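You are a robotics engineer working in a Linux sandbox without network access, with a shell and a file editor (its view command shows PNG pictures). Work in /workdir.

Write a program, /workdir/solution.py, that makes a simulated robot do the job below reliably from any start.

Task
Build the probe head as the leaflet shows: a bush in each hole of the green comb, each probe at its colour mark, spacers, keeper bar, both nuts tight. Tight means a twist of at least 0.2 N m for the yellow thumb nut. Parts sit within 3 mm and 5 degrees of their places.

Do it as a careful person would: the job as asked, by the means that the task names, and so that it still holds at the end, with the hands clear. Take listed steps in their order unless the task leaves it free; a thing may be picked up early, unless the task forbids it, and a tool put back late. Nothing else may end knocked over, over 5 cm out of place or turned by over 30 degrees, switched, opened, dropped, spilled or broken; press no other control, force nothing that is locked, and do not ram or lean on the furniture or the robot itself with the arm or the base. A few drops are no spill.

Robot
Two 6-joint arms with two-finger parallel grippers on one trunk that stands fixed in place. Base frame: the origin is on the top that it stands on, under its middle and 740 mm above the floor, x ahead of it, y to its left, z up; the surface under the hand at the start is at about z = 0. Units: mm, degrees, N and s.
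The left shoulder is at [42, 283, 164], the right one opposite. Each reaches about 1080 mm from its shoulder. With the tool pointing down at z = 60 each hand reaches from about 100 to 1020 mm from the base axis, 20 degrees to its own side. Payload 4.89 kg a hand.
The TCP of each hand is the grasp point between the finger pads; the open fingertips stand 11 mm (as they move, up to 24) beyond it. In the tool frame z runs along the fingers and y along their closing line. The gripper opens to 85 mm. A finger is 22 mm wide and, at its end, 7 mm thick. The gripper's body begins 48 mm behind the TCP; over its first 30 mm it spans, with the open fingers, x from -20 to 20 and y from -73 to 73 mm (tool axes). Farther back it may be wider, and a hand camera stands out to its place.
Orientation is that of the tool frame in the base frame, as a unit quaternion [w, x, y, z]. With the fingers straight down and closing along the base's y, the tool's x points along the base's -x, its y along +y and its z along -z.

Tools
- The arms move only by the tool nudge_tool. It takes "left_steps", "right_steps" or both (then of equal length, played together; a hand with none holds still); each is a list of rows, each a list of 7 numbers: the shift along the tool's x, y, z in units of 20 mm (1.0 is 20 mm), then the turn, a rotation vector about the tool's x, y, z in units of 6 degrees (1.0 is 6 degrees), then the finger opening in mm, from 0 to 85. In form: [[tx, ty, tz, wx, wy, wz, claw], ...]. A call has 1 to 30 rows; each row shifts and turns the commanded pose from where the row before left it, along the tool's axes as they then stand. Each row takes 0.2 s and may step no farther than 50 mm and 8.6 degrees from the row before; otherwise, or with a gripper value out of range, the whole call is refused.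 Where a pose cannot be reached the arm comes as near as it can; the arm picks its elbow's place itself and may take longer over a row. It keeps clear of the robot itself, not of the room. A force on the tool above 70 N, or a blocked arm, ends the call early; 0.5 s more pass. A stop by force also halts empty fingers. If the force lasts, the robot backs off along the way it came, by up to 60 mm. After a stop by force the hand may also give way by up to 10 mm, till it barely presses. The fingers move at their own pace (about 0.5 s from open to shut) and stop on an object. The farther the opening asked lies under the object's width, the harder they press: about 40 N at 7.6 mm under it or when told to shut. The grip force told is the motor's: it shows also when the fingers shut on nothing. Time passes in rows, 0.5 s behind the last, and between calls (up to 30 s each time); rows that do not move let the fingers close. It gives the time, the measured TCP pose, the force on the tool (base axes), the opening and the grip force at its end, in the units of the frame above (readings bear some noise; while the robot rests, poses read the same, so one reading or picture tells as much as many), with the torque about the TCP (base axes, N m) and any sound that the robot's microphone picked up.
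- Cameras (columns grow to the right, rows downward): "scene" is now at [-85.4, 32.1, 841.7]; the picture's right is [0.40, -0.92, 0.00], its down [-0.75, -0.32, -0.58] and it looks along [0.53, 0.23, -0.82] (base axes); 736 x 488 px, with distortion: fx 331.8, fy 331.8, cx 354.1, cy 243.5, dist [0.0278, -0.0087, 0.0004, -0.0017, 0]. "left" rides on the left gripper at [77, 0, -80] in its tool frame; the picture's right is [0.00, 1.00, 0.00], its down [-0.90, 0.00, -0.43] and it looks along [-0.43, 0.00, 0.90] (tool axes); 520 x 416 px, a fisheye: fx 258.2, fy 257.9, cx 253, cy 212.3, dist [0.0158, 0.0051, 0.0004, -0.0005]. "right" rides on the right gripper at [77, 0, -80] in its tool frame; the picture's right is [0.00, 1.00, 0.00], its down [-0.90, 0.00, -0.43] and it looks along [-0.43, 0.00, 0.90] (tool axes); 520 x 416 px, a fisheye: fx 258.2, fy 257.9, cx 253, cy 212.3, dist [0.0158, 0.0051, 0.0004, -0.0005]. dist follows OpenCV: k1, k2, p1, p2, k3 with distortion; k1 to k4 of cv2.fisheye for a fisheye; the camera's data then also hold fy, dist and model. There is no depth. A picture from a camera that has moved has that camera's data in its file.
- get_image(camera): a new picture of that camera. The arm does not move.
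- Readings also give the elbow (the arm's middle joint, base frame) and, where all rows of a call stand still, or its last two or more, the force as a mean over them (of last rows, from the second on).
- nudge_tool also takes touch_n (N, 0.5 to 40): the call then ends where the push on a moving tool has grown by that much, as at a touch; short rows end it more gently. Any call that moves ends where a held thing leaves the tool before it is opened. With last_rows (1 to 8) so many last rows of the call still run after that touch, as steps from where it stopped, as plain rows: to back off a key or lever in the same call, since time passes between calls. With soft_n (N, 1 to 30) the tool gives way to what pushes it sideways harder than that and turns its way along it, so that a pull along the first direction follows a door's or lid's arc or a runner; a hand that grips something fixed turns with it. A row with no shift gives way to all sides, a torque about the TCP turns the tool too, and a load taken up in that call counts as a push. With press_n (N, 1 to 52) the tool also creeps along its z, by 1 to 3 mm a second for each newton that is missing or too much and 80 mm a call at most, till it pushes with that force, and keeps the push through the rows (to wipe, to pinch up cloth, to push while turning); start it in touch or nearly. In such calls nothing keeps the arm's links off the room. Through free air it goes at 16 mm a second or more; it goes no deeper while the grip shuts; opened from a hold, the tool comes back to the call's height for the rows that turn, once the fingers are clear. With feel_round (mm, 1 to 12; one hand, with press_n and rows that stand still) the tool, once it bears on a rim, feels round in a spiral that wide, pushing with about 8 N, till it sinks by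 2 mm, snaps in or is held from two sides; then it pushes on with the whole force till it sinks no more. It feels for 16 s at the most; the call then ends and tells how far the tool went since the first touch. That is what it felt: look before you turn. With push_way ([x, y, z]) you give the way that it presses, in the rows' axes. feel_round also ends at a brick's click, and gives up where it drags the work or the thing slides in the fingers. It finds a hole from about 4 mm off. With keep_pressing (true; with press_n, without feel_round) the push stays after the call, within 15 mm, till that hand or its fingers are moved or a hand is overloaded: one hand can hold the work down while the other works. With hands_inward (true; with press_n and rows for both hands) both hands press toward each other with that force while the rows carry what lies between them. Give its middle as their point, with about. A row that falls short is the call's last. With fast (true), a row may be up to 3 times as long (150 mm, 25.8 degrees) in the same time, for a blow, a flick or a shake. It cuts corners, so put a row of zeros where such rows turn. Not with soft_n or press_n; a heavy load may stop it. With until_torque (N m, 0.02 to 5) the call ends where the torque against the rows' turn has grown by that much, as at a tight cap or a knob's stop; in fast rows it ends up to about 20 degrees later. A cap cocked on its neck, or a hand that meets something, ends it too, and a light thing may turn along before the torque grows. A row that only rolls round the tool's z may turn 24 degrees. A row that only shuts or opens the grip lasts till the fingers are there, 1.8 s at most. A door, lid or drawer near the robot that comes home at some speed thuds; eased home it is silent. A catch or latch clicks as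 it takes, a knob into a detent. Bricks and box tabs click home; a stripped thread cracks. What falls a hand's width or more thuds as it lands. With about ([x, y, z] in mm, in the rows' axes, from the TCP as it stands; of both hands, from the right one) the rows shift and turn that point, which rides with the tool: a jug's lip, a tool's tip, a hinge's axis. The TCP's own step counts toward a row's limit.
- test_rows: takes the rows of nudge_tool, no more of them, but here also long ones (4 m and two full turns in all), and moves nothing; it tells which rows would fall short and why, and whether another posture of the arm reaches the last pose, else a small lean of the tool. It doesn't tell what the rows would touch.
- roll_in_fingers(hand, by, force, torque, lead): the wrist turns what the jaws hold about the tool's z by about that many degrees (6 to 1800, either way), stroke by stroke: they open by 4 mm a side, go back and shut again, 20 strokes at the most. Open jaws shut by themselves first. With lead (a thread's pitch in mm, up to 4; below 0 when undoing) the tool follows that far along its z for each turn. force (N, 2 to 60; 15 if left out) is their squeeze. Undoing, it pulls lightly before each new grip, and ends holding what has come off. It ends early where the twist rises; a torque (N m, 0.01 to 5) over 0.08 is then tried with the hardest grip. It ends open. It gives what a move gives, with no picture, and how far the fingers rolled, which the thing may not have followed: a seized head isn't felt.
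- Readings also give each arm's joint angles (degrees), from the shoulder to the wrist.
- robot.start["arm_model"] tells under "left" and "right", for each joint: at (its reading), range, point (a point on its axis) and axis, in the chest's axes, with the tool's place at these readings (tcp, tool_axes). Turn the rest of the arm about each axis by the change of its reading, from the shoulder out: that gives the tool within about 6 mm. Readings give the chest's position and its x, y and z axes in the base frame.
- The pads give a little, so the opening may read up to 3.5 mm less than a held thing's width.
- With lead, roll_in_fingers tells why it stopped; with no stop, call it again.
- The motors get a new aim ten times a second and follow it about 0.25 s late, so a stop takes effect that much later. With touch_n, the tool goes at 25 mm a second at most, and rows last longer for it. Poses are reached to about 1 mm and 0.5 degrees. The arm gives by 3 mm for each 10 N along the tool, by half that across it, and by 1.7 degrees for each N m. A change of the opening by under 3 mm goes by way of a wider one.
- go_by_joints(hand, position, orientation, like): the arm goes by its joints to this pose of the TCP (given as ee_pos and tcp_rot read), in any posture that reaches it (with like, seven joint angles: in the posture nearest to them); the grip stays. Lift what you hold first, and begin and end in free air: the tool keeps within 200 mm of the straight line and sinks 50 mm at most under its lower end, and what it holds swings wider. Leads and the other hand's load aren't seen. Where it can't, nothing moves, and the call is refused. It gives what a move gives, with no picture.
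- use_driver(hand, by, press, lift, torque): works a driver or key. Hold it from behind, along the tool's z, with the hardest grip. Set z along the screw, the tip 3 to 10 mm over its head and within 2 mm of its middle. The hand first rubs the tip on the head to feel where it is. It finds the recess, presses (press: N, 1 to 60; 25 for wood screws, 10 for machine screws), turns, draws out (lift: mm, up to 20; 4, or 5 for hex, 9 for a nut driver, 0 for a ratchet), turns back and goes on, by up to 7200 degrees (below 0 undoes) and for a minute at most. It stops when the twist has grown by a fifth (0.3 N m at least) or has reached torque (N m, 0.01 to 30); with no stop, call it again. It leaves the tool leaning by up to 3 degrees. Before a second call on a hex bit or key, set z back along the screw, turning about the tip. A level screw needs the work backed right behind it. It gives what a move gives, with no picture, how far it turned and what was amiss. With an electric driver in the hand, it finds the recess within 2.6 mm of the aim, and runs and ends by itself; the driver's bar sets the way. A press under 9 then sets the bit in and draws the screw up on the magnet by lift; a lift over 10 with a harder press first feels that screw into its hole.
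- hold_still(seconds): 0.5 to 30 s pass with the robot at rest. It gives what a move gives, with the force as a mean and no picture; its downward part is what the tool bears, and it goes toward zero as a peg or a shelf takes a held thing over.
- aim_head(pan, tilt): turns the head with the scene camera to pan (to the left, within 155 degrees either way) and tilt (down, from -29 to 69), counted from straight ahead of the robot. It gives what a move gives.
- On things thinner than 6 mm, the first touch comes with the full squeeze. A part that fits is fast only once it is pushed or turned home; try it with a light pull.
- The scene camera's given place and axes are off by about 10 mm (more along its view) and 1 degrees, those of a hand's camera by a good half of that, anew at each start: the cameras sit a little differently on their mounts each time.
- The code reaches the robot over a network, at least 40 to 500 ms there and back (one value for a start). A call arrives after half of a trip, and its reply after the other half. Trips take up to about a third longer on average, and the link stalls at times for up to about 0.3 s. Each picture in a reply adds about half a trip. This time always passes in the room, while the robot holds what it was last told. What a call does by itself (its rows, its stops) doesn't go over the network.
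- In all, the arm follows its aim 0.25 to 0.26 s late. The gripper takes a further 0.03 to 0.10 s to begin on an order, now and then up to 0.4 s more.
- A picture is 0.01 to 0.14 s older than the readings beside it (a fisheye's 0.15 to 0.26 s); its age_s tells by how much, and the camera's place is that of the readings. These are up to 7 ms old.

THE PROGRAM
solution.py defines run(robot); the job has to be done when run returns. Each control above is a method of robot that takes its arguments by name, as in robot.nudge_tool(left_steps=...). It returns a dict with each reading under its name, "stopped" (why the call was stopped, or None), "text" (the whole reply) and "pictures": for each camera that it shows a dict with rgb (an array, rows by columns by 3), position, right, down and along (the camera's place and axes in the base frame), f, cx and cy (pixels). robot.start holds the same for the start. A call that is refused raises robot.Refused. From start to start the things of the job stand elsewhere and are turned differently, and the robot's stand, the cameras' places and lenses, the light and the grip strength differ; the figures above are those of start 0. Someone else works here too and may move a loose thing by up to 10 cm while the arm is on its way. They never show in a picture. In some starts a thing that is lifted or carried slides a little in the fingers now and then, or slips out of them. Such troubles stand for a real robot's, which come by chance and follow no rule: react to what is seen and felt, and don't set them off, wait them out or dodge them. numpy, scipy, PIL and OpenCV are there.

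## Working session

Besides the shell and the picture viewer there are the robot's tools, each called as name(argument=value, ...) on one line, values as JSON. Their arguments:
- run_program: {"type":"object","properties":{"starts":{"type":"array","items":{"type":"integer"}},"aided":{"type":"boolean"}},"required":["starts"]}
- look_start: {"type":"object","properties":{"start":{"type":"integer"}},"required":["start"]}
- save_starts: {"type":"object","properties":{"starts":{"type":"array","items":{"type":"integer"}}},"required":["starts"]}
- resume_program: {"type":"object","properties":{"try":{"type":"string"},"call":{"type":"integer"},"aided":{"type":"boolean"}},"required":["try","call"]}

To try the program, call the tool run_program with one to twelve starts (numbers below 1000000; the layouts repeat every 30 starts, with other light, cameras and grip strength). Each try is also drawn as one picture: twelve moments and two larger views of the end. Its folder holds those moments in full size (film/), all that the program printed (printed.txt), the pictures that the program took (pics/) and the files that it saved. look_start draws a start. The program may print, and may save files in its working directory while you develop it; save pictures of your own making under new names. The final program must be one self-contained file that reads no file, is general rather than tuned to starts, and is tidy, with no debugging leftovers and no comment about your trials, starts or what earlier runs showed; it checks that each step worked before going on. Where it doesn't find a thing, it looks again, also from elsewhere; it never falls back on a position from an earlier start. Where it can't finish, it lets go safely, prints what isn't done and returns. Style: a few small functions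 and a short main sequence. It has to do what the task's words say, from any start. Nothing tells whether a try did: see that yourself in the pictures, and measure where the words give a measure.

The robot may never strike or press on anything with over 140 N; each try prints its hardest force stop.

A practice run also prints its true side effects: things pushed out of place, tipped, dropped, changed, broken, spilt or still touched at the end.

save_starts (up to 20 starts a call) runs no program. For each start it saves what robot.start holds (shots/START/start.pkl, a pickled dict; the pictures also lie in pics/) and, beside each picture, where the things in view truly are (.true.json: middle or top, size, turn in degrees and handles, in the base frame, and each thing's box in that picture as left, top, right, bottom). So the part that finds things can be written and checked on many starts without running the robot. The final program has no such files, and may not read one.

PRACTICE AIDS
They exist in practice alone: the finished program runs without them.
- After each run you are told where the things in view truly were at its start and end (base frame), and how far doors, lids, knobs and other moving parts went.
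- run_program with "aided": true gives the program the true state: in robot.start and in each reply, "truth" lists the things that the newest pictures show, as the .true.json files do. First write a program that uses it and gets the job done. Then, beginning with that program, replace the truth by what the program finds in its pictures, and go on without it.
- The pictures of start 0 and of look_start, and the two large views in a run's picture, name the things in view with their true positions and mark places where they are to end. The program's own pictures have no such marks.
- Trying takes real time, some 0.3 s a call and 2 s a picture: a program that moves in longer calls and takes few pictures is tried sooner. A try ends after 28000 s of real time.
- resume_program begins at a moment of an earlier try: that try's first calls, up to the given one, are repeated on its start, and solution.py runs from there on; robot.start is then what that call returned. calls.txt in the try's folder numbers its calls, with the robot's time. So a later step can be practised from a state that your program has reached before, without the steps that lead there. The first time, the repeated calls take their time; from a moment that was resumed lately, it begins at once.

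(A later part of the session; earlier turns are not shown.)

```bash
cd /workdir; cat dev/p6_job.py
```

```text
# ---------------------------------------------------------------- the job

THREAD_LEAD, NUT_TORQUE = 1.25, 0.35


def is_home(part):
    """Whether a part on the comb is all the way down."""
    return (part.skin(20)[:, 2] - part.shape.skin(20)[:, 2]).max() < part.kind.seat + 3


class Job:
    """The steps of the work; one arm works at a time while the other is parked."""

    def __init__(self, robot):
        self.robot, self.bench = robot, Bench()
        self.left, self.right = Arm(robot, "left"), Arm(robot, "right")
        self.arm, self.origin, self.spot, self.sweeps = self.right, [], None, []
        self.built, self.tight, self.tried, self.has_surveyed = [], [], [], []

    def go(self, tools, over=TRAVEL_HEIGHT):
        """Moves over the first of the poses that the hand can get to and gives that pose; a mishap if there is none."""
        arm = self.arm
        for tool in itertools.islice(tools, 20):
            if targets := self.bench.route(arm, [tool], arm.opening or arm.width, arm.held):
                arm.move(*targets[:-2], raised(tool, min(over, targets[-2][2, 3] - tool[2, 3])))
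                return tool
        raise Mishap(f"the {arm.name} hand finds no clear way")

    def draw_back(self, by):
        """Lifts the hand off its work, as far as the arm reaches and its elbow has room."""
        arm = self.arm
        tools = [raised(arm.pose, lift) for lift in np.linspace(np.clip(arm.headroom(arm.pose), 0, by), 0, 9)]
        tool = max(tools, key=lambda tool: min(45, *self.bench.elbow_room(arm, tool)))
        arm.travel(tool, pace=12)

    def view_from(self, tools):
        """A picture from the first of the poses that has a route, or from as near as the hand gets, in a list; or none."""
        arm = self.arm
        if not arm.held and arm.opening < 85:
            self.draw_back(60)
            arm.opening = 85
        targets = self.bench.route_to_any(arm, tools)
        if not targets:
            return []
        arm.travel(*targets)
        view = arm.look()
        return [view.mask(arm.held.at(view.tool @ arm.held.pose)) if arm.held else view]

    def view_over(self, point, turn=0, heights=(190,)):
        """A picture with the fingers close over a point, in a list."""
        return self.view_from(tool_pose((*point[:2], z), self.arm.heading(point) + turn + more, pitch)
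                              for z in heights for pitch in (0, -20) for more in (0, 30, -30))

    def parking_route(self, arm):
        places = ((560, 152), (430, 110), (400, 65)) if arm is self.left else ((360, 3), (350, 12), (400, 20))
        points = [arm.base + radius * along(angle) for radius, angle in places]
        return self.bench.route_to_any(arm, [tool_pose((*point, 310), arm.heading(point)) for point in points])

    def park(self, arm):
        if not arm.parked:
            targets = self.parking_route(arm)
            if not targets:
                raise Mishap(f"the {arm.name} arm cannot get out of the way")
            arm.move(*targets)
            arm.parked = True

    def use(self, arm):
        """Parks the other arm, and measures this one's camera against the comb if that is still to do."""
        self.park(self.left if arm is self.right else self.right)
        self.arm, views = arm, []
        for spread in (0, 20, -20) if arm.grey is None else ():
            x, y = self.bench.comb.pose[:2, 3]
            for turn, pitch in ((-70, 0), (-25, 15), (0, -35), (30, -10), (70, 0)):
                yaw = arm.heading(np.array([x, y])) + turn + spread
                views += self.view_from(tool_pose((x, y, 165), yaw + more, pitch * share)
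                                        for share in (1, 0.5, -1) for more in (0, 25, -25))
            rough = calibrate(arm, self.bench.comb, views)
            comb = calibrate(arm, rough or self.bench.comb, views)
            if comb:
                arm.grey = np.median(np.vstack([view.image[view.open == 1] for view in views]), axis=0)
                self.bench.comb, self.comb_views = comb, views
                return
            self.find_comb(views[-5:])
        if arm.grey is None:
            raise GiveUp(f"the {arm.name} camera cannot make out the comb")

    def find_comb(self, views):
        """Brings the comb's pose up to date from the views; tells whether they show it."""
        old = self.bench.comb
        comb = follow(old, views, LEVEL, square(5)) if old and views else None
        if views and not (comb and comb.score > 0.3):
            comb = find_flat(old.shape if old else COMB, views, WITHIN_REACH)
            if comb and old and comb.pose[:, 0] @ old.pose[:, 0] < 0:
                comb = fit(comb.at(comb.pose @ flat(0, 0, 180)), views, LEVEL)
        self.bench.comb = comb or old
        return bool(comb)

    def overview(self):
        """Finds the comb and the probe rack, and chooses the arm that starts."""
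        bench = self.bench
        for x, y, yaw in ((330, 20, 100), (320, -140, 20), (300, 80, 60), (260, -20, 130), (250, -220, 40), (340, -60, -30)):
            views = self.view_from(tool_pose((x, y, z), yaw, 10) for z in (280, 240))
            if views and not bench.comb:
                self.find_comb(views)
            if views and not bench.racks and (rack := find_flat(PROBE_RACK, views, WITHIN_REACH)):
                bench.racks[PROBE_RACK] = rack
            if bench.comb and bench.racks:
                break
        else:
            raise GiveUp(f"the {'probe rack' if bench.comb else 'comb'} is nowhere to be seen")
        self.park(self.right)
        over_comb = tool_pose((*bench.comb.pose[:2, 3], 165), self.left.heading(bench.comb.pose[:3, 3]))
        self.use(self.left if bench.route(self.left, [over_comb]) or not self.parking_route(self.left) else self.right)
        rack = bench.racks[PROBE_RACK]
        if views := self.view_from(camera_over(self.arm, rack.middle, 285)):
            bench.racks[PROBE_RACK] = find_flat(PROBE_RACK, views, WITHIN_REACH) or rack

    def read_leaflet(self):
        """The parts and their places along the comb in the leaflet's order, each probe at the mark of its colour."""
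        comb = self.bench.comb
        for pose in (comb.pose, comb.pose @ flat(0, 0, 180)):
            red = [colour(apply(pose, border(x, MARK_Y, COMB_TOP, 4, 2.5)[:, :3]), self.comb_views)[0] > 0.25 for x in HOLES]
            if sum(red) == 3:
                self.bench.comb = fit(comb.at(pose), self.comb_views, LEVEL)
                wrong = [(BLACK_PROBE if is_red else RED_PROBE, x) for is_red, x in zip(red, HOLES)]
                return [(kind, x) for kind in PLACES for x in PLACES[kind] if (kind, x) not in wrong]
        raise GiveUp("the colour marks cannot be read")

    def survey(self, area, kinds, floors=FLOORS[:2], turn=0):
        """Looks an area over for parts of these kinds that rest at these heights."""
        bench, views = self.bench, []
        corner, size = np.array(area[0]), np.subtract(area[1], area[0])
        columns, rows = ((np.arange(count) + 0.5) / count for count in np.ceil(size / (200, 175)))
        for index, row in enumerate(rows[::self.arm.side]):
            for column in columns[::1 if index % 2 else -1]:
                views += self.view_from(camera_over(self.arm, corner + size * (column, row), 285, turn))
        if not views:
            return
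        self.find_comb(views)
        for shape in RACKED:
            if shape not in bench.racks or inside(bench.racks[shape].middle, area):
                rack = find_flat(shape, views, area)
                bench.racks.update({shape: rack} if rack else {})
        seated = [kind.seated(rack.pose @ flat(x, y, 0, shape.solids[0, 3] - kind.shank))
                  for shape, rack in bench.racks.items() for kind in RACKED[shape] for x, y in SOCKETS]
        bench.parts = [part for part in bench.parts if not (part.kind in kinds and inside(part.middle, area))]
        if BAR in kinds and (bar := find_bar(views, area, bench.comb)):
            bench.parts = [bar] + [part for part in bench.parts if part.kind is not BAR]
        fixtures = [thing for thing in bench.things if thing.kind in (None, BAR)]
        found = find_parts(Survey(views, *area), seated, kinds, fixtures, floors)
        bench.parts += [part for part in found if inside(part.middle, area) and stands_apart(part, bench.parts)]

    def make_room(self):
        """Carries the comb a little way if it stands too near an arm's base to be worked on."""
        bench, arm = self.bench, self.arm
        for _ in range(5):
            if bench.suits(bench.comb.pose, self.left, self.right, 6):
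                return
            self.survey(bench.comb.pose[:2, 3] + ((-170, -260), (230, 260)), (BUSH, SPACER, NUT, BAR))
            start = bench.comb.pose
            tools = sorted((tool_pose((*start[:2, 3], 64), bearing(start[:, 0]) + turn, pitch) for turn in (0, 180)
                            for pitch in (0, -15, -30)), key=arm.effort)
            ways = ((tool, goal @ inv(start) @ tool) for goal in bench.comb_places(self.left, self.right) for tool in tools)
            way = first(ways, lambda way: bench.is_clear(arm, way[0], 66) and bench.route(arm, way, 66), 60)
            if way:
                self.carry_comb(*way)

    def carry_comb(self, tool, goal):
        arm, comb = self.arm, self.bench.comb
        arm.opening = 66
        self.go([tool], 50)
        if not self.find_comb([arm.look()]) or norm((self.bench.comb.pose - comb.pose)[:3, 3]) > 5:
            return
        if arm.feel(tool, 5, 6):
            arm.grip(0)
            if 40 < arm.width < 47:
                if arm.travel(raised(tool, 16), pace=4) and arm.travel(raised(goal, arm.pose[2, 3] - tool[2, 3]), pace=10):
                    arm.feel(raised(goal, 2), 3, 15)
                while arm.load > 8 and arm.pose[2, 3] > tool[2, 3] - 6:
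                    arm.move(raised(arm.pose, -3), pace=1)
                self.bench.comb = comb.at(flat(*arm.pose[:2, 3], bearing((arm.pose @ inv(tool) @ comb.pose)[:, 0])))
            arm.grip(66)
        self.draw_back(100)
        self.find_comb([arm.look()])

    def look_closely(self, part, views):
        """The part as the views show it now; a mishap if it is not there."""
        seen = fit_loose(part, views, square(10))
        if not is_real(seen, views):
            raise Mishap(f"the {part.kind.name} is not where it was seen")
        return seen

    def pick(self, grasp):
        arm, name = self.arm, grasp.part.kind.name
        self.bench.tried_tools.append(grasp.tool)
        arm.opening = grasp.opening
        self.go([grasp.tool], 40)
        views = [arm.look()]
        grasp.follow(self.look_closely(grasp.part, views))
        if norm((grasp.tool - arm.pose)[:2, 3]) > 1.5:
            arm.move(raised(grasp.tool, 30))
        if not arm.feel(grasp.tool, 5) and arm.pose[2, 3] > grasp.tool[2, 3] + 1.5:
            raise Mishap(f"the fingers met something beside the {name}")
        grasp.follow(self.look_closely(grasp.part, views + [arm.look()]))
        if norm((grasp.tool - arm.pose)[:3, 3]) > 0.6:
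            arm.feel(grasp.tool, 2)
        held, self.origin = grasp.held(arm.pose), [grasp.part.pose]
        arm.grip(0)
        if not 0.85 * grasp.width - 1 < arm.width < grasp.width + 2.5:
            arm.grip(grasp.opening)
            raise Mishap(f"the fingers did not close on the {name}")
        arm.held = held
        self.draw_back(held.kind.shank + 10)

    def look_at_held(self):
        """Brings the held part's pose up to date; gives the view."""
        arm, view = self.arm, self.arm.look()
        held = follow_held(arm.held.at(view.tool @ arm.held.pose), view)
        arm.held = held.at(inv(view.tool) @ held.pose, held.score)
        return view.mask(held)

    def put_down(self, goals):
        """Sets the held part down at the first of the goals that it can be brought to."""
        bench, arm, part = self.bench, self.arm, self.arm.held
        goal = self.go(tool for goal in goals
                       for tool in itertools.islice(bench.placings(arm, part, goal, arm.width + 8, False), 4)) @ part.pose
        self.look_at_held()
        if arm.feel(raised(goal @ inv(arm.held.pose), 4), 6):
            arm.feel(raised(arm.pose, -8), 1, 2)
        elif arm.foot > goal[2, 3] + 25:
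            self.draw_back(30)
            raise Mishap(f"the {part.kind.name} cannot be set down there")
        arm.grip(arm.width + ROOM)
        self.draw_back(30)
        bench.parts.append(part.at(goal, 0.9))

    def put_away(self):
        """Frees the hand; a probe, which cannot stand, is first offered to the place that it came from."""
        part, origin, self.origin = self.arm.held.at(self.arm.pose @ self.arm.held.pose), self.origin, []
        places = [pose for rest in (*part.kind.rests, np.eye(4)) for pose in self.bench.open_places(self.arm, part, rest)]
        self.put_down(origin + places if part.kind.shape is PROBE else places + origin)

    def arms_tried(self, part):
        return [arm for arm, place in self.tried if norm(part.middle - place) < 8]

    def best_bet(self, kind, arms):
        """The most promising part of a kind and the arm to take it, after the measure of that promise; or None."""
        def promise(part, arm):
            tries = len(self.arms_tried(part)) + self.arms_tried(part).count(arm)
            is_in_the_way = self.bench.comb.gap(part.middle[None])[0] < 15 and part.middle[2] > COMB_TOP
            return part.score - kind.least_score + 0.3 * is_in_the_way - 0.05 * tries - 0.04 * arms.index(arm)

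        bets = [(promise(part, arm), part, arm) for part in self.bench.parts if part.kind is kind
                for arm in arms if arm.reach(part.middle) < 950]
        return max(bets, key=lambda bet: bet[0], default=None)

    def start_with(self, arm):
        """Gets an arm ready; the first time, it looks over its own side of the bench."""
        self.use(arm)
        if arm not in self.has_surveyed:
            in_front = self.bench.area(SIDES[arm.name]).clip((0, -np.inf))
            self.survey(in_front, (BUSH, BAR) if arm is self.left else (SPACER, NUT))
            self.has_surveyed.append(arm)

    def find(self, kind):
        """Settles on a part and an arm; looks round the spot of a mishap first, and all over while no part is promising."""
        arms = (self.left, self.right) if kind in (BUSH, BAR) else (self.right, self.left)
        if self.spot is not None:
            area, self.spot = self.bench.area_round(self.spot), None
            self.survey(area, (kind,), FLOORS)
        if arms[0] not in self.has_surveyed:
            self.start_with(arms[0])
        while not ((bet := self.best_bet(kind, arms)) and bet[0] > -0.06) and self.sweeps:
            turn, index = self.sweeps.pop(0)
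            self.start_with(arms[index])
            self.survey(self.bench.area(WIDER_SIDES[self.arm.name]), (kind,), FLOORS, turn)
        if not bet:
            raise GiveUp(f"no {kind.name} is in sight")
        self.start_with(bet[2])
        return bet[1]

    def examine(self, part):
        """The part after a second look from near by, if its way of resting is in doubt."""
        if part.kind is NUT:
            return self.examine_nut(part)
        views = [] if part.is_upright else self.view_from(camera_over(self.arm, part.middle, 200))
        return self.look_closely(part, views) if views else part

    def examine_nut(self, nut):
        """The nut as it shows from close above, and from its end as well if that leaves a doubt."""
        views, turn, heights = [], 0, nut.middle[2] + (60, 90, 120)
        for _ in range(2):
            views += self.view_over(nut.middle, turn, heights)
            seen = fit_any_way(nut, views) if views else nut
            if seen.score > 0.62:
                break
            turn = wrap(2 * (bearing(seen.pose[:, 2]) - self.arm.heading(seen.middle))) / 2
        return self.look_closely(seen, views) if views else nut

    def fetch(self, part, seat):
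        """Takes a part up in a grip that will do for its seat; where there is none, puts it down better instead."""
        bench, arm = self.bench, self.arm
        bench.parts = [other for other in bench.parts if other is not part]
        self.tried.append((arm, part.middle))
        part = self.examine(part)
        may_move = self.arms_tried(part).count(arm) > 1 or not part.is_upright or part.kind is NUT
        grasp, goal = bench.plan(arm, part, seat, may_move) or (None, None)
        if not grasp:
            bench.parts.append(part)
            raise Mishap(f"the {arm.name} hand cannot get at the {part.kind.name}")
        self.pick(grasp)
        if goal is not seat:
            self.put_down([goal])

    def aim(self, seat, height):
        """Steers the held part's foot by sight to this height, over its seat (given in the comb's frame)."""
        arm = self.arm
        for _ in range(6):
            if not self.find_comb([self.look_at_held()]) and not self.find_comb(self.view_over(self.bench.comb.middle)):
                raise Mishap("the comb is not where it was seen")
            tool = raised(self.bench.comb.pose @ seat, height - seat[2, 3]) @ inv(arm.held.pose)
            error = apply(tool, arm.held.skin(20)) - apply(arm.pose, arm.held.skin(20))
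            miss, drop = norm(error[:, :2], axis=1).max(), abs(error[:, 2].mean())
            if miss > 4:
                self.go([tool])
            elif (miss > 0.3 or drop > 3) and not arm.feel(tool, 4) and arm.foot > height + 3:
                self.draw_back(15)
                raise Mishap(f"something is in the way of the {arm.held.kind.name}")
            if miss < 1 and drop < 3:
                return

    def insert(self, x):
        """Brings the held part into or onto its seat and lets go of it."""
        bench, arm, kind = self.bench, self.arm, self.arm.held.kind
        tool = self.go(bench.placings(arm, arm.held, bench.comb.pose @ flat(x, 0, 0, kind.seat), arm.width + ROOM, True))
        seat = flat(x, 0, bearing((inv(bench.comb.pose) @ tool @ arm.held.pose)[:, 0]), kind.seat)
        self.aim(seat, kind.mouth + 5)
        if kind is NUT and abs(arm.held.pose[0, 2]) > 0.12:
            raise Mishap("the nut has turned in the fingers")
        if not self.sink(kind):
            self.draw_back(kind.mouth + 10 - arm.foot)
            raise Mishap(f"the {kind.name} did not go in")
        if kind is NUT:
            self.screw_down(x, arm.foot - kind.seat)
        arm.grip(arm.width + ROOM if arm.held else arm.opening)

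    def sink(self, kind):
        """Lowers the held part from over its seat, feeling round if it catches; tells whether it can be let go."""
        arm, deep_enough = self.arm, kind.mouth - 11
        if arm.lower(kind.mouth - 6, 1.5, 3):
            arm.lower(kind.seat + 0.3, 4, 5)
        if arm.foot > deep_enough:
            is_caught = arm.feel_round()
            if kind is NUT:
                return is_caught and kind.seat - 2 < arm.foot < kind.mouth + 1.5
            arm.lower(kind.seat + 0.3, 4, 5)
        return arm.foot < deep_enough

    def screw_down(self, x, height):
        """Turns the nut between the fingers, which stands this high over its seat, until it is tight."""
        arm = self.arm
        arm.held, arm.opening, lowest = None, NUT.width + ROOM, arm.pose[2, 3] - height - 2
        for _ in range(4):
            turn = np.clip(360 * (arm.pose[2, 3] - lowest) / THREAD_LEAD, 90, 1800)
            reply = arm.read(self.robot.roll_in_fingers(hand=arm.name, by=turn, lead=THREAD_LEAD, torque=NUT_TORQUE))
            if reply["stopped"]:
                self.tight += [x] * ("rose to the torque" in reply["stopped"])
                return

    def screw_again(self, x, height):
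        """Goes back to a nut on its stud that is not home and tight; one that has jammed is first turned back."""
        arm, nut = self.arm, self.bench.comb.pose @ flat(x, 0, 0, NUT.seat + height)
        tool = tool_pose(nut[:3, 3], arm.heading(nut[:3, 3])) @ frame((0, 0, -NUT.grip - pinch(0, 6)[2]))
        arm.opening = NUT.width + ROOM
        self.go([tool], 20)
        if not arm.feel(tool, 4):
            raise Mishap("the fingers met something beside the nut")
        if x in self.tight:
            self.tight.remove(x)
            arm.read(self.robot.roll_in_fingers(hand=arm.name, by=-540, lead=-THREAD_LEAD, force=40))
        self.screw_down(x, height + arm.pose[2, 3] - tool[2, 3])

    def inspect(self, kind, x):
        """Draws the hand back and gives the part of this kind that shows at the place x; None if there is none."""
        arm, views, rises = self.arm, [], np.outer(np.arange(-2, kind.mouth - kind.seat + 2, 0.5), (0, 0, 1))
        self.draw_back(35)
        for turn in (None, 70, -70):
            seat = self.bench.comb.pose @ flat(x, 0, 0, kind.seat)
            if turn:
                views += self.view_over(seat[:3, 3], turn)
            elif norm((arm.pose - seat)[:2, 3]) < 80:
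                views.append(arm.look())
            if views and self.find_comb([copy.copy(view).mask(kind.seated(seat)) for view in views]):
                seat, tilts = self.bench.comb.pose @ flat(x, 0, 0, kind.seat), (0, -4, 4) if kind is BAR else (0,)
                part = follow(kind.seated(seat), views, (0.5, 0.5, 1, 0.3, 0.3, 0), rises, np.outer(tilts, (0, 1, 0)), seat)
                is_there = part.score > kind.least_score and has_its_colours(part, views)
                if is_there and (is_home(part) or turn == -70):
                    return part

    def add(self, kind, x):
        """Fits one part of this kind at the place x along the comb, looking afresh after each mishap."""
        bench, misses, is_empty = self.bench, 0, True
        self.spot, self.sweeps = None, list(itertools.product((0, 50, -50), (0, 1)))
        for _ in range(30):
            try:
                if self.arm.held and misses > 1:
                    self.put_away()
                there = None if self.arm.held or is_empty else self.inspect(kind, x)
                if there and is_home(there) and (kind is not NUT or x in self.tight):
                    self.built.append((kind, x))
                    bench.comb.shape = bench.comb.shape.plus(kind.head, x, kind.seat)
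                    return
                seat = bench.comb.pose @ flat(x, 0, 0, kind.seat)
                if there and kind is NUT:
                    self.screw_again(x, there.pose[2, 3] - kind.seat)
                elif not self.arm.held:
                    misses = 0
                    self.fetch(there or self.find(kind), seat)
                is_empty = not (there or self.arm.held)
                if self.arm.held:
                    self.spot = seat[:2, 3]
                    self.insert(x)
            except Mishap as mishap:
                print(f"Trying again: {mishap}.")
                self.spot, misses, is_empty = self.arm.pose[:2, 3], misses + 1, False
        raise GiveUp(f"the {kind.name} could not be fitted")

    def leave(self):
        """Sets down what is still held and draws both hands clear."""
        arm = self.arm
        with contextlib.suppress(Mishap, self.robot.Refused):
            if arm.held:
                self.put_away()
        with contextlib.suppress(Mishap, self.robot.Refused):
            if arm.held:
                arm.lower(0, 4, 3)
                arm.grip(arm.width + ROOM)
        for arm in (self.arm, self.left, self.right):
            with contextlib.suppress(Mishap, self.robot.Refused):
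                self.park(arm)


def run(robot):
    job, steps = Job(robot), []
    try:
        job.overview()
        steps = job.read_leaflet()
        job.make_room()
        for kind, x in steps:
            job.add(kind, x)
        print("The probe head is built.")
    except (GiveUp, Mishap, robot.Refused) as trouble:
        missing = ", ".join(kind.name for kind, _ in steps[len(job.built):]) or "all parts"
        print(f"Not done: {trouble}. Still to be fitted: {missing}.")
    job.leave()
```

```bash
cd /workdir; cat dev/p4_arm.py; cat dev/off.py; cat dev/p1_geom.py
```

```text
# ---------------------------------------------------------------- arms

TRAVEL_HEIGHT = 185
SHOULDER_HEIGHT, UPPER_ARM, FOREARM = 164, 425, 392


class Arm:
    """Moves one hand from its measured pose along arcs round its own base."""

    def __init__(self, robot, name):
        self.robot, self.name, self.side = robot, name, 1 if name == "left" else -1
        self.base = np.array(robot.start["arm_model"][name]["point"][0][:2], float)
        self.mount, self.level, self.grey = np.eye(4), 0, None
        self.opening, self.width, self.held, self.parked = 85, 85, None, False
        self.read(robot.start)
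        camera = inv(self.pose) @ camera_pose(robot.start["pictures"][name])
        self.camera = CAMERA if norm((camera - CAMERA)[:3, 3]) < 1.6 else camera  # within the readings' noise, or not

    def read(self, reply):
        w, x, y, z = reply[self.name + "_tcp_rot"]
        turn = Rotation.from_quat((x, y, z, w)).as_rotvec(degrees=True)
        self.pose = raised(frame(reply[self.name + "_ee_pos"], turn), self.level)
        was, self.width, self.load = self.width, reply[self.name + "_grip_width"], -reply[self.name + "_force"][2]
        if self.held and self.width < 3:
            name, self.held = self.held.kind.name, None
            raise Mishap(f"the {name} slipped out of the fingers")
        if self.held and self.held.shape is PROBE and self.width < 12 < was:  # slid down, and caught by its cap
            self.held = self.held.at(self.held.pose @ flat(0, 0, 0, -25))
        return reply

    @property
    def foot(self):
        """Height of the held part's foot."""
        return (self.pose @ self.held.pose)[2, 3]

    def headroom(self, tool):
        """How far the hand has to rise from this pose to take what it holds over the comb."""
        return max(TRAVEL_HEIGHT, STUD_TOP + 14 + self.held.pose[2, 3] if self.held else 0) - tool[2, 3]

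    def reach(self, point):
        return norm(point[..., :2] - self.base, axis=-1)

    def heading(self, point):
        """Direction of the arm's plane when its wrist is over this point."""
        return bearing(point[:2] - self.base) + self.side * np.degrees(np.arcsin(min(1, 134 / self.reach(point))))

    def joints(self, tool):
        """The middles of the wrist's three housings and of the elbow, the last joint's angle, and the wrist's fold."""
        centre = tool[:3, 3] - 242 * tool[:3, 2]
        ahead, across = (np.append(along(self.heading(centre) + turn), 0) for turn in (0, 90))
        out = unit(np.cross(tool[:3, 2], across))
        knuckle, shoulder = centre - 100 * out, np.append(self.base, SHOULDER_HEIGHT)
        span = (knuckle - shoulder) @ ahead, (knuckle - shoulder)[2]
        bend = np.arccos(np.clip((UPPER_ARM ** 2 + norm(span) ** 2 - FOREARM ** 2) / (2 * UPPER_ARM * norm(span)), -1, 1))
        elbow = shoulder + UPPER_ARM * along(bearing(span) + np.degrees(bend)) @ (ahead, (0, 0, 1))
        housings = np.array([centre, knuckle - 40 * out, knuckle + self.side * 127 * across, elbow])
        return housings, bearing(-out @ tool[:3, :2]), np.degrees(np.arcsin(tool[:3, 2] @ across))

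    def shoulder(self, tool):
        return Thing(SHOULDER, flat(*self.base, self.heading(self.joints(tool)[0][0]) - 90 * self.side))

    def effort(self, tool):
        """How awkward the pose is for the arm; infinite if it is plainly beyond it."""
        housings, roll, fold = self.joints(tool)
        radius, stretch = self.reach(housings[0]), norm(housings[2] - (*self.base, SHOULDER_HEIGHT))
        is_within_reach = radius > 215 and 152 < stretch < 812 and self.side * self.heading(housings[0]) > -90
        if not is_within_reach or abs(roll) > 165 or abs(fold) > (50 if self.held else 45):
            return np.inf
        strain = max(0, 280 - radius, stretch - 760, 5 * (175 - stretch), 3 * abs(fold) - 90)
        return np.abs(attitude(tool)[1:]).sum() + abs(roll) / 10 + strain / 3

    def leg(self, start, end, tilt, lift, radii):
        """Stops from start to end: up by the lift, across with this share of the hand's tilt, and down.

        On the way across the hand keeps a distance from the base between the radii."""
        def way_up(pose, lift):
            lifted, radius = raised(pose, np.clip(self.headroom(pose), 0, lift)), self.reach(pose[:3, 3])
            shifted = frame((*unit(pose[:2, 3] - self.base) * (np.clip(radius, *radii) - radius), 0)) @ lifted
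            top = raised(shifted, max(self.headroom(shifted), max(start[2, 3], end[2, 3]) - shifted[2, 3]))
            return [lifted, shifted, top, tool_pose(top[:3, 3], *np.multiply(attitude(top), (1, tilt, tilt)))]

        return [*way_up(start, lift), *way_up(end, max(lift, 35))[::-1], end]

    def path(self, stops, pace=45, stride=1):
        """Poses, one for each row, that lead from stop to stop without winding the wrist past its end."""
        def polar(tool):
            yaw, *tilt = attitude(tool)
            heading = self.heading(self.joints(tool)[0][0])
            return np.array([self.reach(tool[:3, 3]), bearing(tool[:2, 3] - self.base), tool[2, 3],
                             heading + wrap(yaw - heading), *tilt])

        poses = [stops[0]]
        for a, b in itertools.pairwise(map(polar, stops)):
            length = norm(((b - a)[0], np.radians((b - a)[1]) * max(a[0], b[0]), (b - a)[2]))
            count = int(max(length / pace, norm((b - a)[3:]) / 7.5) / stride + 0.999)
            for radius, angle, z, *turn in np.linspace(a, b, count + 1)[1:]:
                poses.append(tool_pose((*(self.base + radius * along(angle)), z), *turn))
        return poses

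    def rows(self, poses):
        steps = [inv(a) @ b for a, b in itertools.pairwise(poses)]
        return [np.r_[s[:3, 3] / 20, Rotation.from_matrix(s[:3, :3]).as_rotvec(degrees=True) / 6,
                      self.opening].tolist() for s in steps]

    def rest(self, count):
        return [[0, 0, 0, 0, 0, 0, self.opening]] * count

    def can_follow(self, stops):
        poses = first((self.path(stops, stride=1.3 ** i) for i in itertools.count()), lambda poses: len(poses) <= 31)
        return "fall short" not in self.robot.test_rows(**{self.name + "_steps": self.rows(poses)})["text"]

    def play(self, rows, **options):
        """Runs the rows; tells whether they all ran in full."""
        self.parked = False
        for index in range(0, len(rows), 30):
            reply = self.read(self.robot.nudge_tool(**{self.name + "_steps": rows[index:index + 30]}, **options))
            if reply["stopped"] or "out of reach" in reply["text"]:
                return False
        return True

    def travel(self, *targets, pace=None):
        """Moves by way of the targets; tells whether it got there."""
        return self.play(self.rows(self.path([self.pose, *targets], pace or (25 if self.held else 45))) + self.rest(2))

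    def move(self, *targets, pace=None):
        if not self.travel(*targets, pace=pace):
            raise Mishap(f"the {self.name} hand was stopped on its way")

    def feel(self, target, pace, force=4):
        """Moves gently; tells whether it got there without a touch."""
        return self.play(self.rows(self.path([self.pose, target], pace)) + self.rest(1), touch_n=force)

    def lower(self, height, pace, force):
        """Brings the held part's foot down to this height; tells whether it got there without a touch."""
        return self.foot < height or self.feel(raised(self.pose, height - self.foot), pace, force)

    def feel_round(self):
        """Searches for the hole that the held part has just missed; tells whether it was felt."""
        reply = self.read(self.robot.nudge_tool(**{self.name + "_steps": self.rest(5)}, press_n=7, feel_round=4,
                                                push_way=(-self.pose[2, :3]).tolist()))
        return "sank" in (reply["stopped"] or "")

    def grip(self, opening):
        self.opening = min(85.0, opening)
        self.held = None if opening else self.held
        self.play(self.rest(1))

    def look(self):
        view = View(self.robot.get_image(camera=self.name)["pictures"][self.name], self)
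        self.pose = view.tool
        return view
import pickle,time,sys,glob
for f in sorted(glob.glob('/workdir/dev/p[0-9]_*.py')): exec(compile(open(f).read(),f,'exec'))
np.set_printoptions(precision=2,suppress=True,linewidth=200)
def load(run):
    log=pickle.load(open(f'/workdir/runs/{run}/log.pkl','rb'))
    class R: start=log[0][2]
    arms={n:Arm(R,n) for n in('left','right')}; views=[]
    for i,(name,kw,rep) in enumerate(log):
        if 'left_ee_pos' in rep:
            for a in arms.values(): a.read(rep)
        if name=='get_image':
            a=arms[kw['camera']]; p=dict(rep['pictures'][a.name]); p['rgb']=cv2.imdecode(p['rgb'],1)
            v=View(p,a); v.tag=kw['tag']; v.truth=rep.get('truth'); v.rgb=p['rgb']; v.n=i; v.width=a.width; views.append(v)
    return arms,views,log
def draw(v,things=(),sc=2,box=None,mask=False,dots=True):
    im=cv2.resize(v.rgb[...,::-1],None,fx=sc,fy=sc,interpolation=cv2.INTER_CUBIC)
    if mask: im[cv2.resize(v.open,None,fx=sc,fy=sc)<0.5,2]=160
    for t in things:
        for u in v.project(v.outline(t)[0]): cv2.circle(im,tuple(np.clip(np.round((u+.5)*sc-.5),-9999,9999).astype(int)),1 if sc>2.5 else 0,(255,0,255),-1)
    if box is not None:
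        c=((v.project(np.array([box[0]],float))[0]+.5)*sc).astype(int); h=int(box[1]*sc); im=cv2.getRectSubPix(im,(2*h,2*h),(float(c[0]),float(c[1])))
    return im[::-1,::-1].copy()
def mont(ims,cols,out='/tmp/a.png',labels=None):
    ims=list(ims)
    for im,l in zip(ims,labels or []): cv2.putText(im,str(l),(3,12),0,0.42,(0,255,255),1)
    while len(ims)%cols: ims.append(np.zeros_like(ims[0]))
    cv2.imwrite(out,np.vstack([np.hstack(ims[i:i+cols]) for i in range(0,len(ims),cols)]))
def loadc(s,run='007'):
    arms,views,log=load(f'{run}_start{s}'); M=pickle.load(open('/workdir/dev/mounts.pkl','rb'))
    for n in arms:
        if (s,n) in M: arms[n].mount,arms[n].level=M[s,n]
    for v in views: v.mask()
    for a in arms.values():
        vs=[v for v in views if v.tag=='calib' and v.arm is a]
        if vs: a.grey=np.median(np.vstack([v.image[v.open==1] for v in vs]),axis=0)
    return arms,views,log
def tcomb(truth):
    tr=[t for t in truth if 'comb' in t['name']]
    return Thing(COMB,flat(*tr[0]['centre'][:2],tr[0]['yaw'])) if tr else None

SH={"bush":BUSH,"red contact":RED_PROBE,"black contact":BLACK_PROBE,"spacer":SPACER,"nut":NUT}
def tparts(truth):
    out=[]
    for t in truth:
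        k=[k for k in SH if k in t['name'] and 'comb' not in t['name'] and 'board' not in t['name']]
        if k: out.append((SH[k[0]],np.array(t['centre'],float),t['yaw'],t['tilt'],t['name']))
    return out
def at(kind,mid,yaw=0,tilt=0):
    sh=kind.shape; return Thing(sh,flat(mid[0],mid[1],yaw,mid[2])@frame(turn=(0,tilt,0))@frame((0,0,-sh.solids[:,3].max()/2)),kind)
def ortho(vs,z,x0,x1,y0,y1,sc=1.0,grid=50,origin=(0,0)):
    X,Y=np.meshgrid(np.arange(x1,x0,-1/sc),np.arange(y1,y0,-1/sc),indexing='ij'); P=np.dstack([X+origin[0],Y+origin[1],X*0+z]); tot=0;W=1e-9
    for v in vs:
        uv=v.project(P).astype(np.float32); w=(cv2.remap(v.open,uv,None,1)*unit(v.pose[:3,3]-P)[...,2].clip(0)**4)[...,None]
        tot=tot+cv2.remap(v.rgb[...,::-1].copy(),uv,None,cv2.INTER_CUBIC)*w; W=W+w
    im=(tot/W).astype(np.uint8)
    for x in range(int(np.ceil(x0/grid))*grid,int(x1),grid):
        r=int((x1-x)*sc); im[r:r+1,::4]=(0,255,255); cv2.putText(im,str(x),(0,r),0,0.4,(0,255,255))
    for y in range(int(np.ceil(y0/grid))*grid,int(y1),grid):
        r=int((y1-y)*sc); im[::4,r:r+1]=(0,255,255); cv2.putText(im,str(y),(r,10),0,0.4,(0,255,255))
    return im
KINDS={k.name:k for k in PLACES}
class Run:
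    def __init__(s,run):
        s.log=pickle.load(open(f'/workdir/runs/{run}/log.pkl','rb')); s.ev=pickle.load(open(f'/workdir/runs/{run}/events.pkl','rb'))
        class R: start=s.log[0][2]
        s.R=R; s.pics=[i for i,l in enumerate(s.log) if l[0]=='get_image']
    def state(s,n,before=False):
        if before: return [e for e in s.ev if e[0]<n][-1][3]
        return next((e for e in s.ev if e[0]>=n),s.ev[-1])[3]
    def view(s,n):
        name,kw,rep=s.log[n]; a=Arm(s.R,kw['camera']); a.mount,a.level,a.grey=s.ev[-1][3]['arms'][a.name][:3]
        a.read(next(l[2] for l in s.log[n::-1] if 'left_ee_pos' in l[2]))
        p=dict(rep['pictures'][a.name]); p['rgb']=cv2.imdecode(p['rgb'],1); v=View(p,a); v.rgb=p['rgb']; v.n=n; v.tag=kw['tag']; v.truth=rep.get('truth'); v.width=a.width
        return v
    def comb(s,n):
        st=s.state(n); sh=COMB
        for k,x in s.state(n,True)['built']: sh=sh.plus(KINDS[k].head,x,KINDS[k].seat)
        return Thing(sh,st['comb'][1])
    def held(s,v,before=False):
        h=s.state(v.n,before)['arms'][v.arm.name][3]
        return h and Thing(KINDS[h[0]].shape,v.tool@h[1],KINDS[h[0]])
    def tagged(s,end,a=0,b=1e9): return [n for n in s.pics if s.log[n][1]['tag'].endswith(end) and a<=n<=b]
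def shots(s):
    out={}
    for f in glob.glob(f'/workdir/shots/{s}/pics/*.true.json'):
        import json; d=json.load(open(f))
        for t in (d if isinstance(d,list) else d.get('things',d)): out[t['name'],tuple(t['centre'])]=t
    return list(out.values())
class Mock:
    Refused=RuntimeError
    def __init__(s,start): s.start=start; s.tests=0
    def test_rows(s,**k): s.tests+=1; return {'text':'ok'}
def rebuild(r,n,before=True):
    st=r.state(n,before) if isinstance(n,int) else n; job=Job(Mock(r.R.start)); b=job.bench; sh=COMB
    for k,x in st['built']: sh=sh.plus(KINDS[k].head,x,KINDS[k].seat); job.built.append((KINDS[k],x))
    b.comb=Thing(sh,st['comb'][1]); b.racks={(PROBE_RACK if k=='probe' else BUSH_RACK):Thing(PROBE_RACK if k=='probe' else BUSH_RACK,v[1]) for k,v in st['racks'].items()}
    b.parts=[Thing(KINDS[k].shape,p,KINDS[k],sc) for k,p,sc in st['parts']]
    rep=next(l[2] for l in r.log[n::-1] if 'left_ee_pos' in l[2])
    for a in (job.left,job.right):
        a.mount,a.level,a.grey,h,a.opening,a.parked=st['arms'][a.name]; a.read(rep); a.held=h and Thing(KINDS[h[0]].shape,h[1],KINDS[h[0]])
    job.arm=getattr(job,st['arm']); job.has_surveyed=[job.left,job.right]; return job
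def nearest_views(r,c,count,a=0,b=1e9):
    got=[]
    for n in [n for n in r.pics if a<=n<=b]:
        p=list(r.log[n][2]['pictures'].values())[0]; d=unit(c-p['position'])
        got.append((-(d@p['along'])+norm(c-p['position'])/1000,n))
    return [n for _,n in sorted(got)[:count]]
def truth_near(r,c,a=0,b=10**9):
    out=[]
    for i,l in list(enumerate(r.log))[a:b]:
        for t in l[2].get('truth') or []:
            if norm(np.array(t['centre'])-c)<15:
                k=(t['name'],tuple(t['centre']),t['yaw'],t['tilt'])
                if not out or out[-1][1]!=k: out.append((i,k))
    return out
def P(p): return '%s%d(%d,%d,%d t%d)'%(p.kind.name[:2],100*p.score,*p.middle,np.degrees(np.arccos(np.clip(p.pose[2,2],-1,1))))
def T(t): return '%s yaw %.0f p %.0f l %.0f'%(t[:3,3].round(),wrap(attitude(t)[0]),*attitude(t)[1:])
def why(b,arm,tool,opening,held=None):
    hand,hs=apply(raised(tool,2),hand_skin(round(opening))),arm.joints(tool)[0]; out=[]
    nm=lambda t:t.kind.name if t.kind else 'comb' if t is b.comb else 'mast' if t is MAST else 'prack' if t.shape is PROBE_RACK else 'brack'
    if hand[:,2].min()<3.4: out.append('floor')
    for t in b.things:
        if t.gap(hand).min()<3.4: out.append(('hand',nm(t),hand[t.gap(hand).argmin()].round().tolist()))
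        if t.gap(hs).min()<64: out.append(('housing',nm(t),int(t.gap(hs).argmin())))
        if held and t.gap(apply(tool,held.skin(20))).min()<5: out.append(('held',nm(t)))
    sh=arm.shoulder(tool); studs=apply(b.comb.pose,np.array([(x,0,160) for x in STUDS]))
    if sh.gap(studs).min()<10: out.append('shoulder-comb')
    if held and sh.gap(apply(tool,held.skin(20))).min()<10: out.append('shoulder-held')
    if arm.effort(tool)==np.inf: out.append('effort')
    if sh.gap(hand).min()<2.2: out.append('shoulder-hand')
    return out
"""Builds the probe head of the leaflet: bushes, probes, spacers, keeper bar and thumb nuts."""
import contextlib
import copy
import functools
import itertools

import cv2
import numpy as np
from scipy.ndimage import maximum_filter
from scipy.optimize import least_squares
from scipy.spatial.transform import Rotation

inv, norm = np.linalg.inv, np.linalg.norm


class GiveUp(Exception):
    """The job cannot be carried on."""


class Mishap(Exception):
    """A step went wrong; it may be tried again after a fresh look."""


# ---------------------------------------------------------------- frames (4 x 4; mm, degrees)

def frame(pos=(0, 0, 0), turn=(0, 0, 0)):
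    pose = np.eye(4)
    pose[:3, :3] = Rotation.from_rotvec(np.radians(turn)).as_matrix()
    pose[:3, 3] = pos
    return pose


def flat(x, y, yaw=0, z=0):
    return frame((x, y, z), (0, 0, yaw))


def raised(pose, by):
    pose = pose.copy()
    pose[2, 3] += by
    return pose


def apply(pose, points):
    return points @ np.swapaxes(pose[..., :3, :3], -1, -2) + pose[..., None, :3, 3]


def bearing(vector):
    return np.degrees(np.arctan2(vector[1], vector[0]))


def along(angle):
    return np.array([np.cos(np.radians(angle)), np.sin(np.radians(angle))])


def wrap(angle):
    return (angle + 180) % 360 - 180


def unit(vectors):
    return vectors / (norm(vectors, axis=-1, keepdims=True) + 1e-9)


def tool_pose(pos, yaw, pitch=0, lean=0):
    """Fingers down, camera behind them as seen along yaw; pitch swings the fingers forward and lean to the left."""
    return frame(pos, (0, 0, yaw)) @ frame(turn=(lean, 0, 0)) @ frame(turn=(0, 180 - pitch, 0))


def attitude(tool):
    """The tool's yaw, pitch and lean."""
    yaw, level = bearing(tool[:3, 1]) - 90, norm(tool[:2, 1])
    return yaw, bearing((-tool[2, 2] / level, tool[:2, 2] @ along(yaw))), bearing((level, tool[2, 1]))


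def first(candidates, test, limit=None):
    return next(filter(test, itertools.islice(candidates, limit)), None)
```

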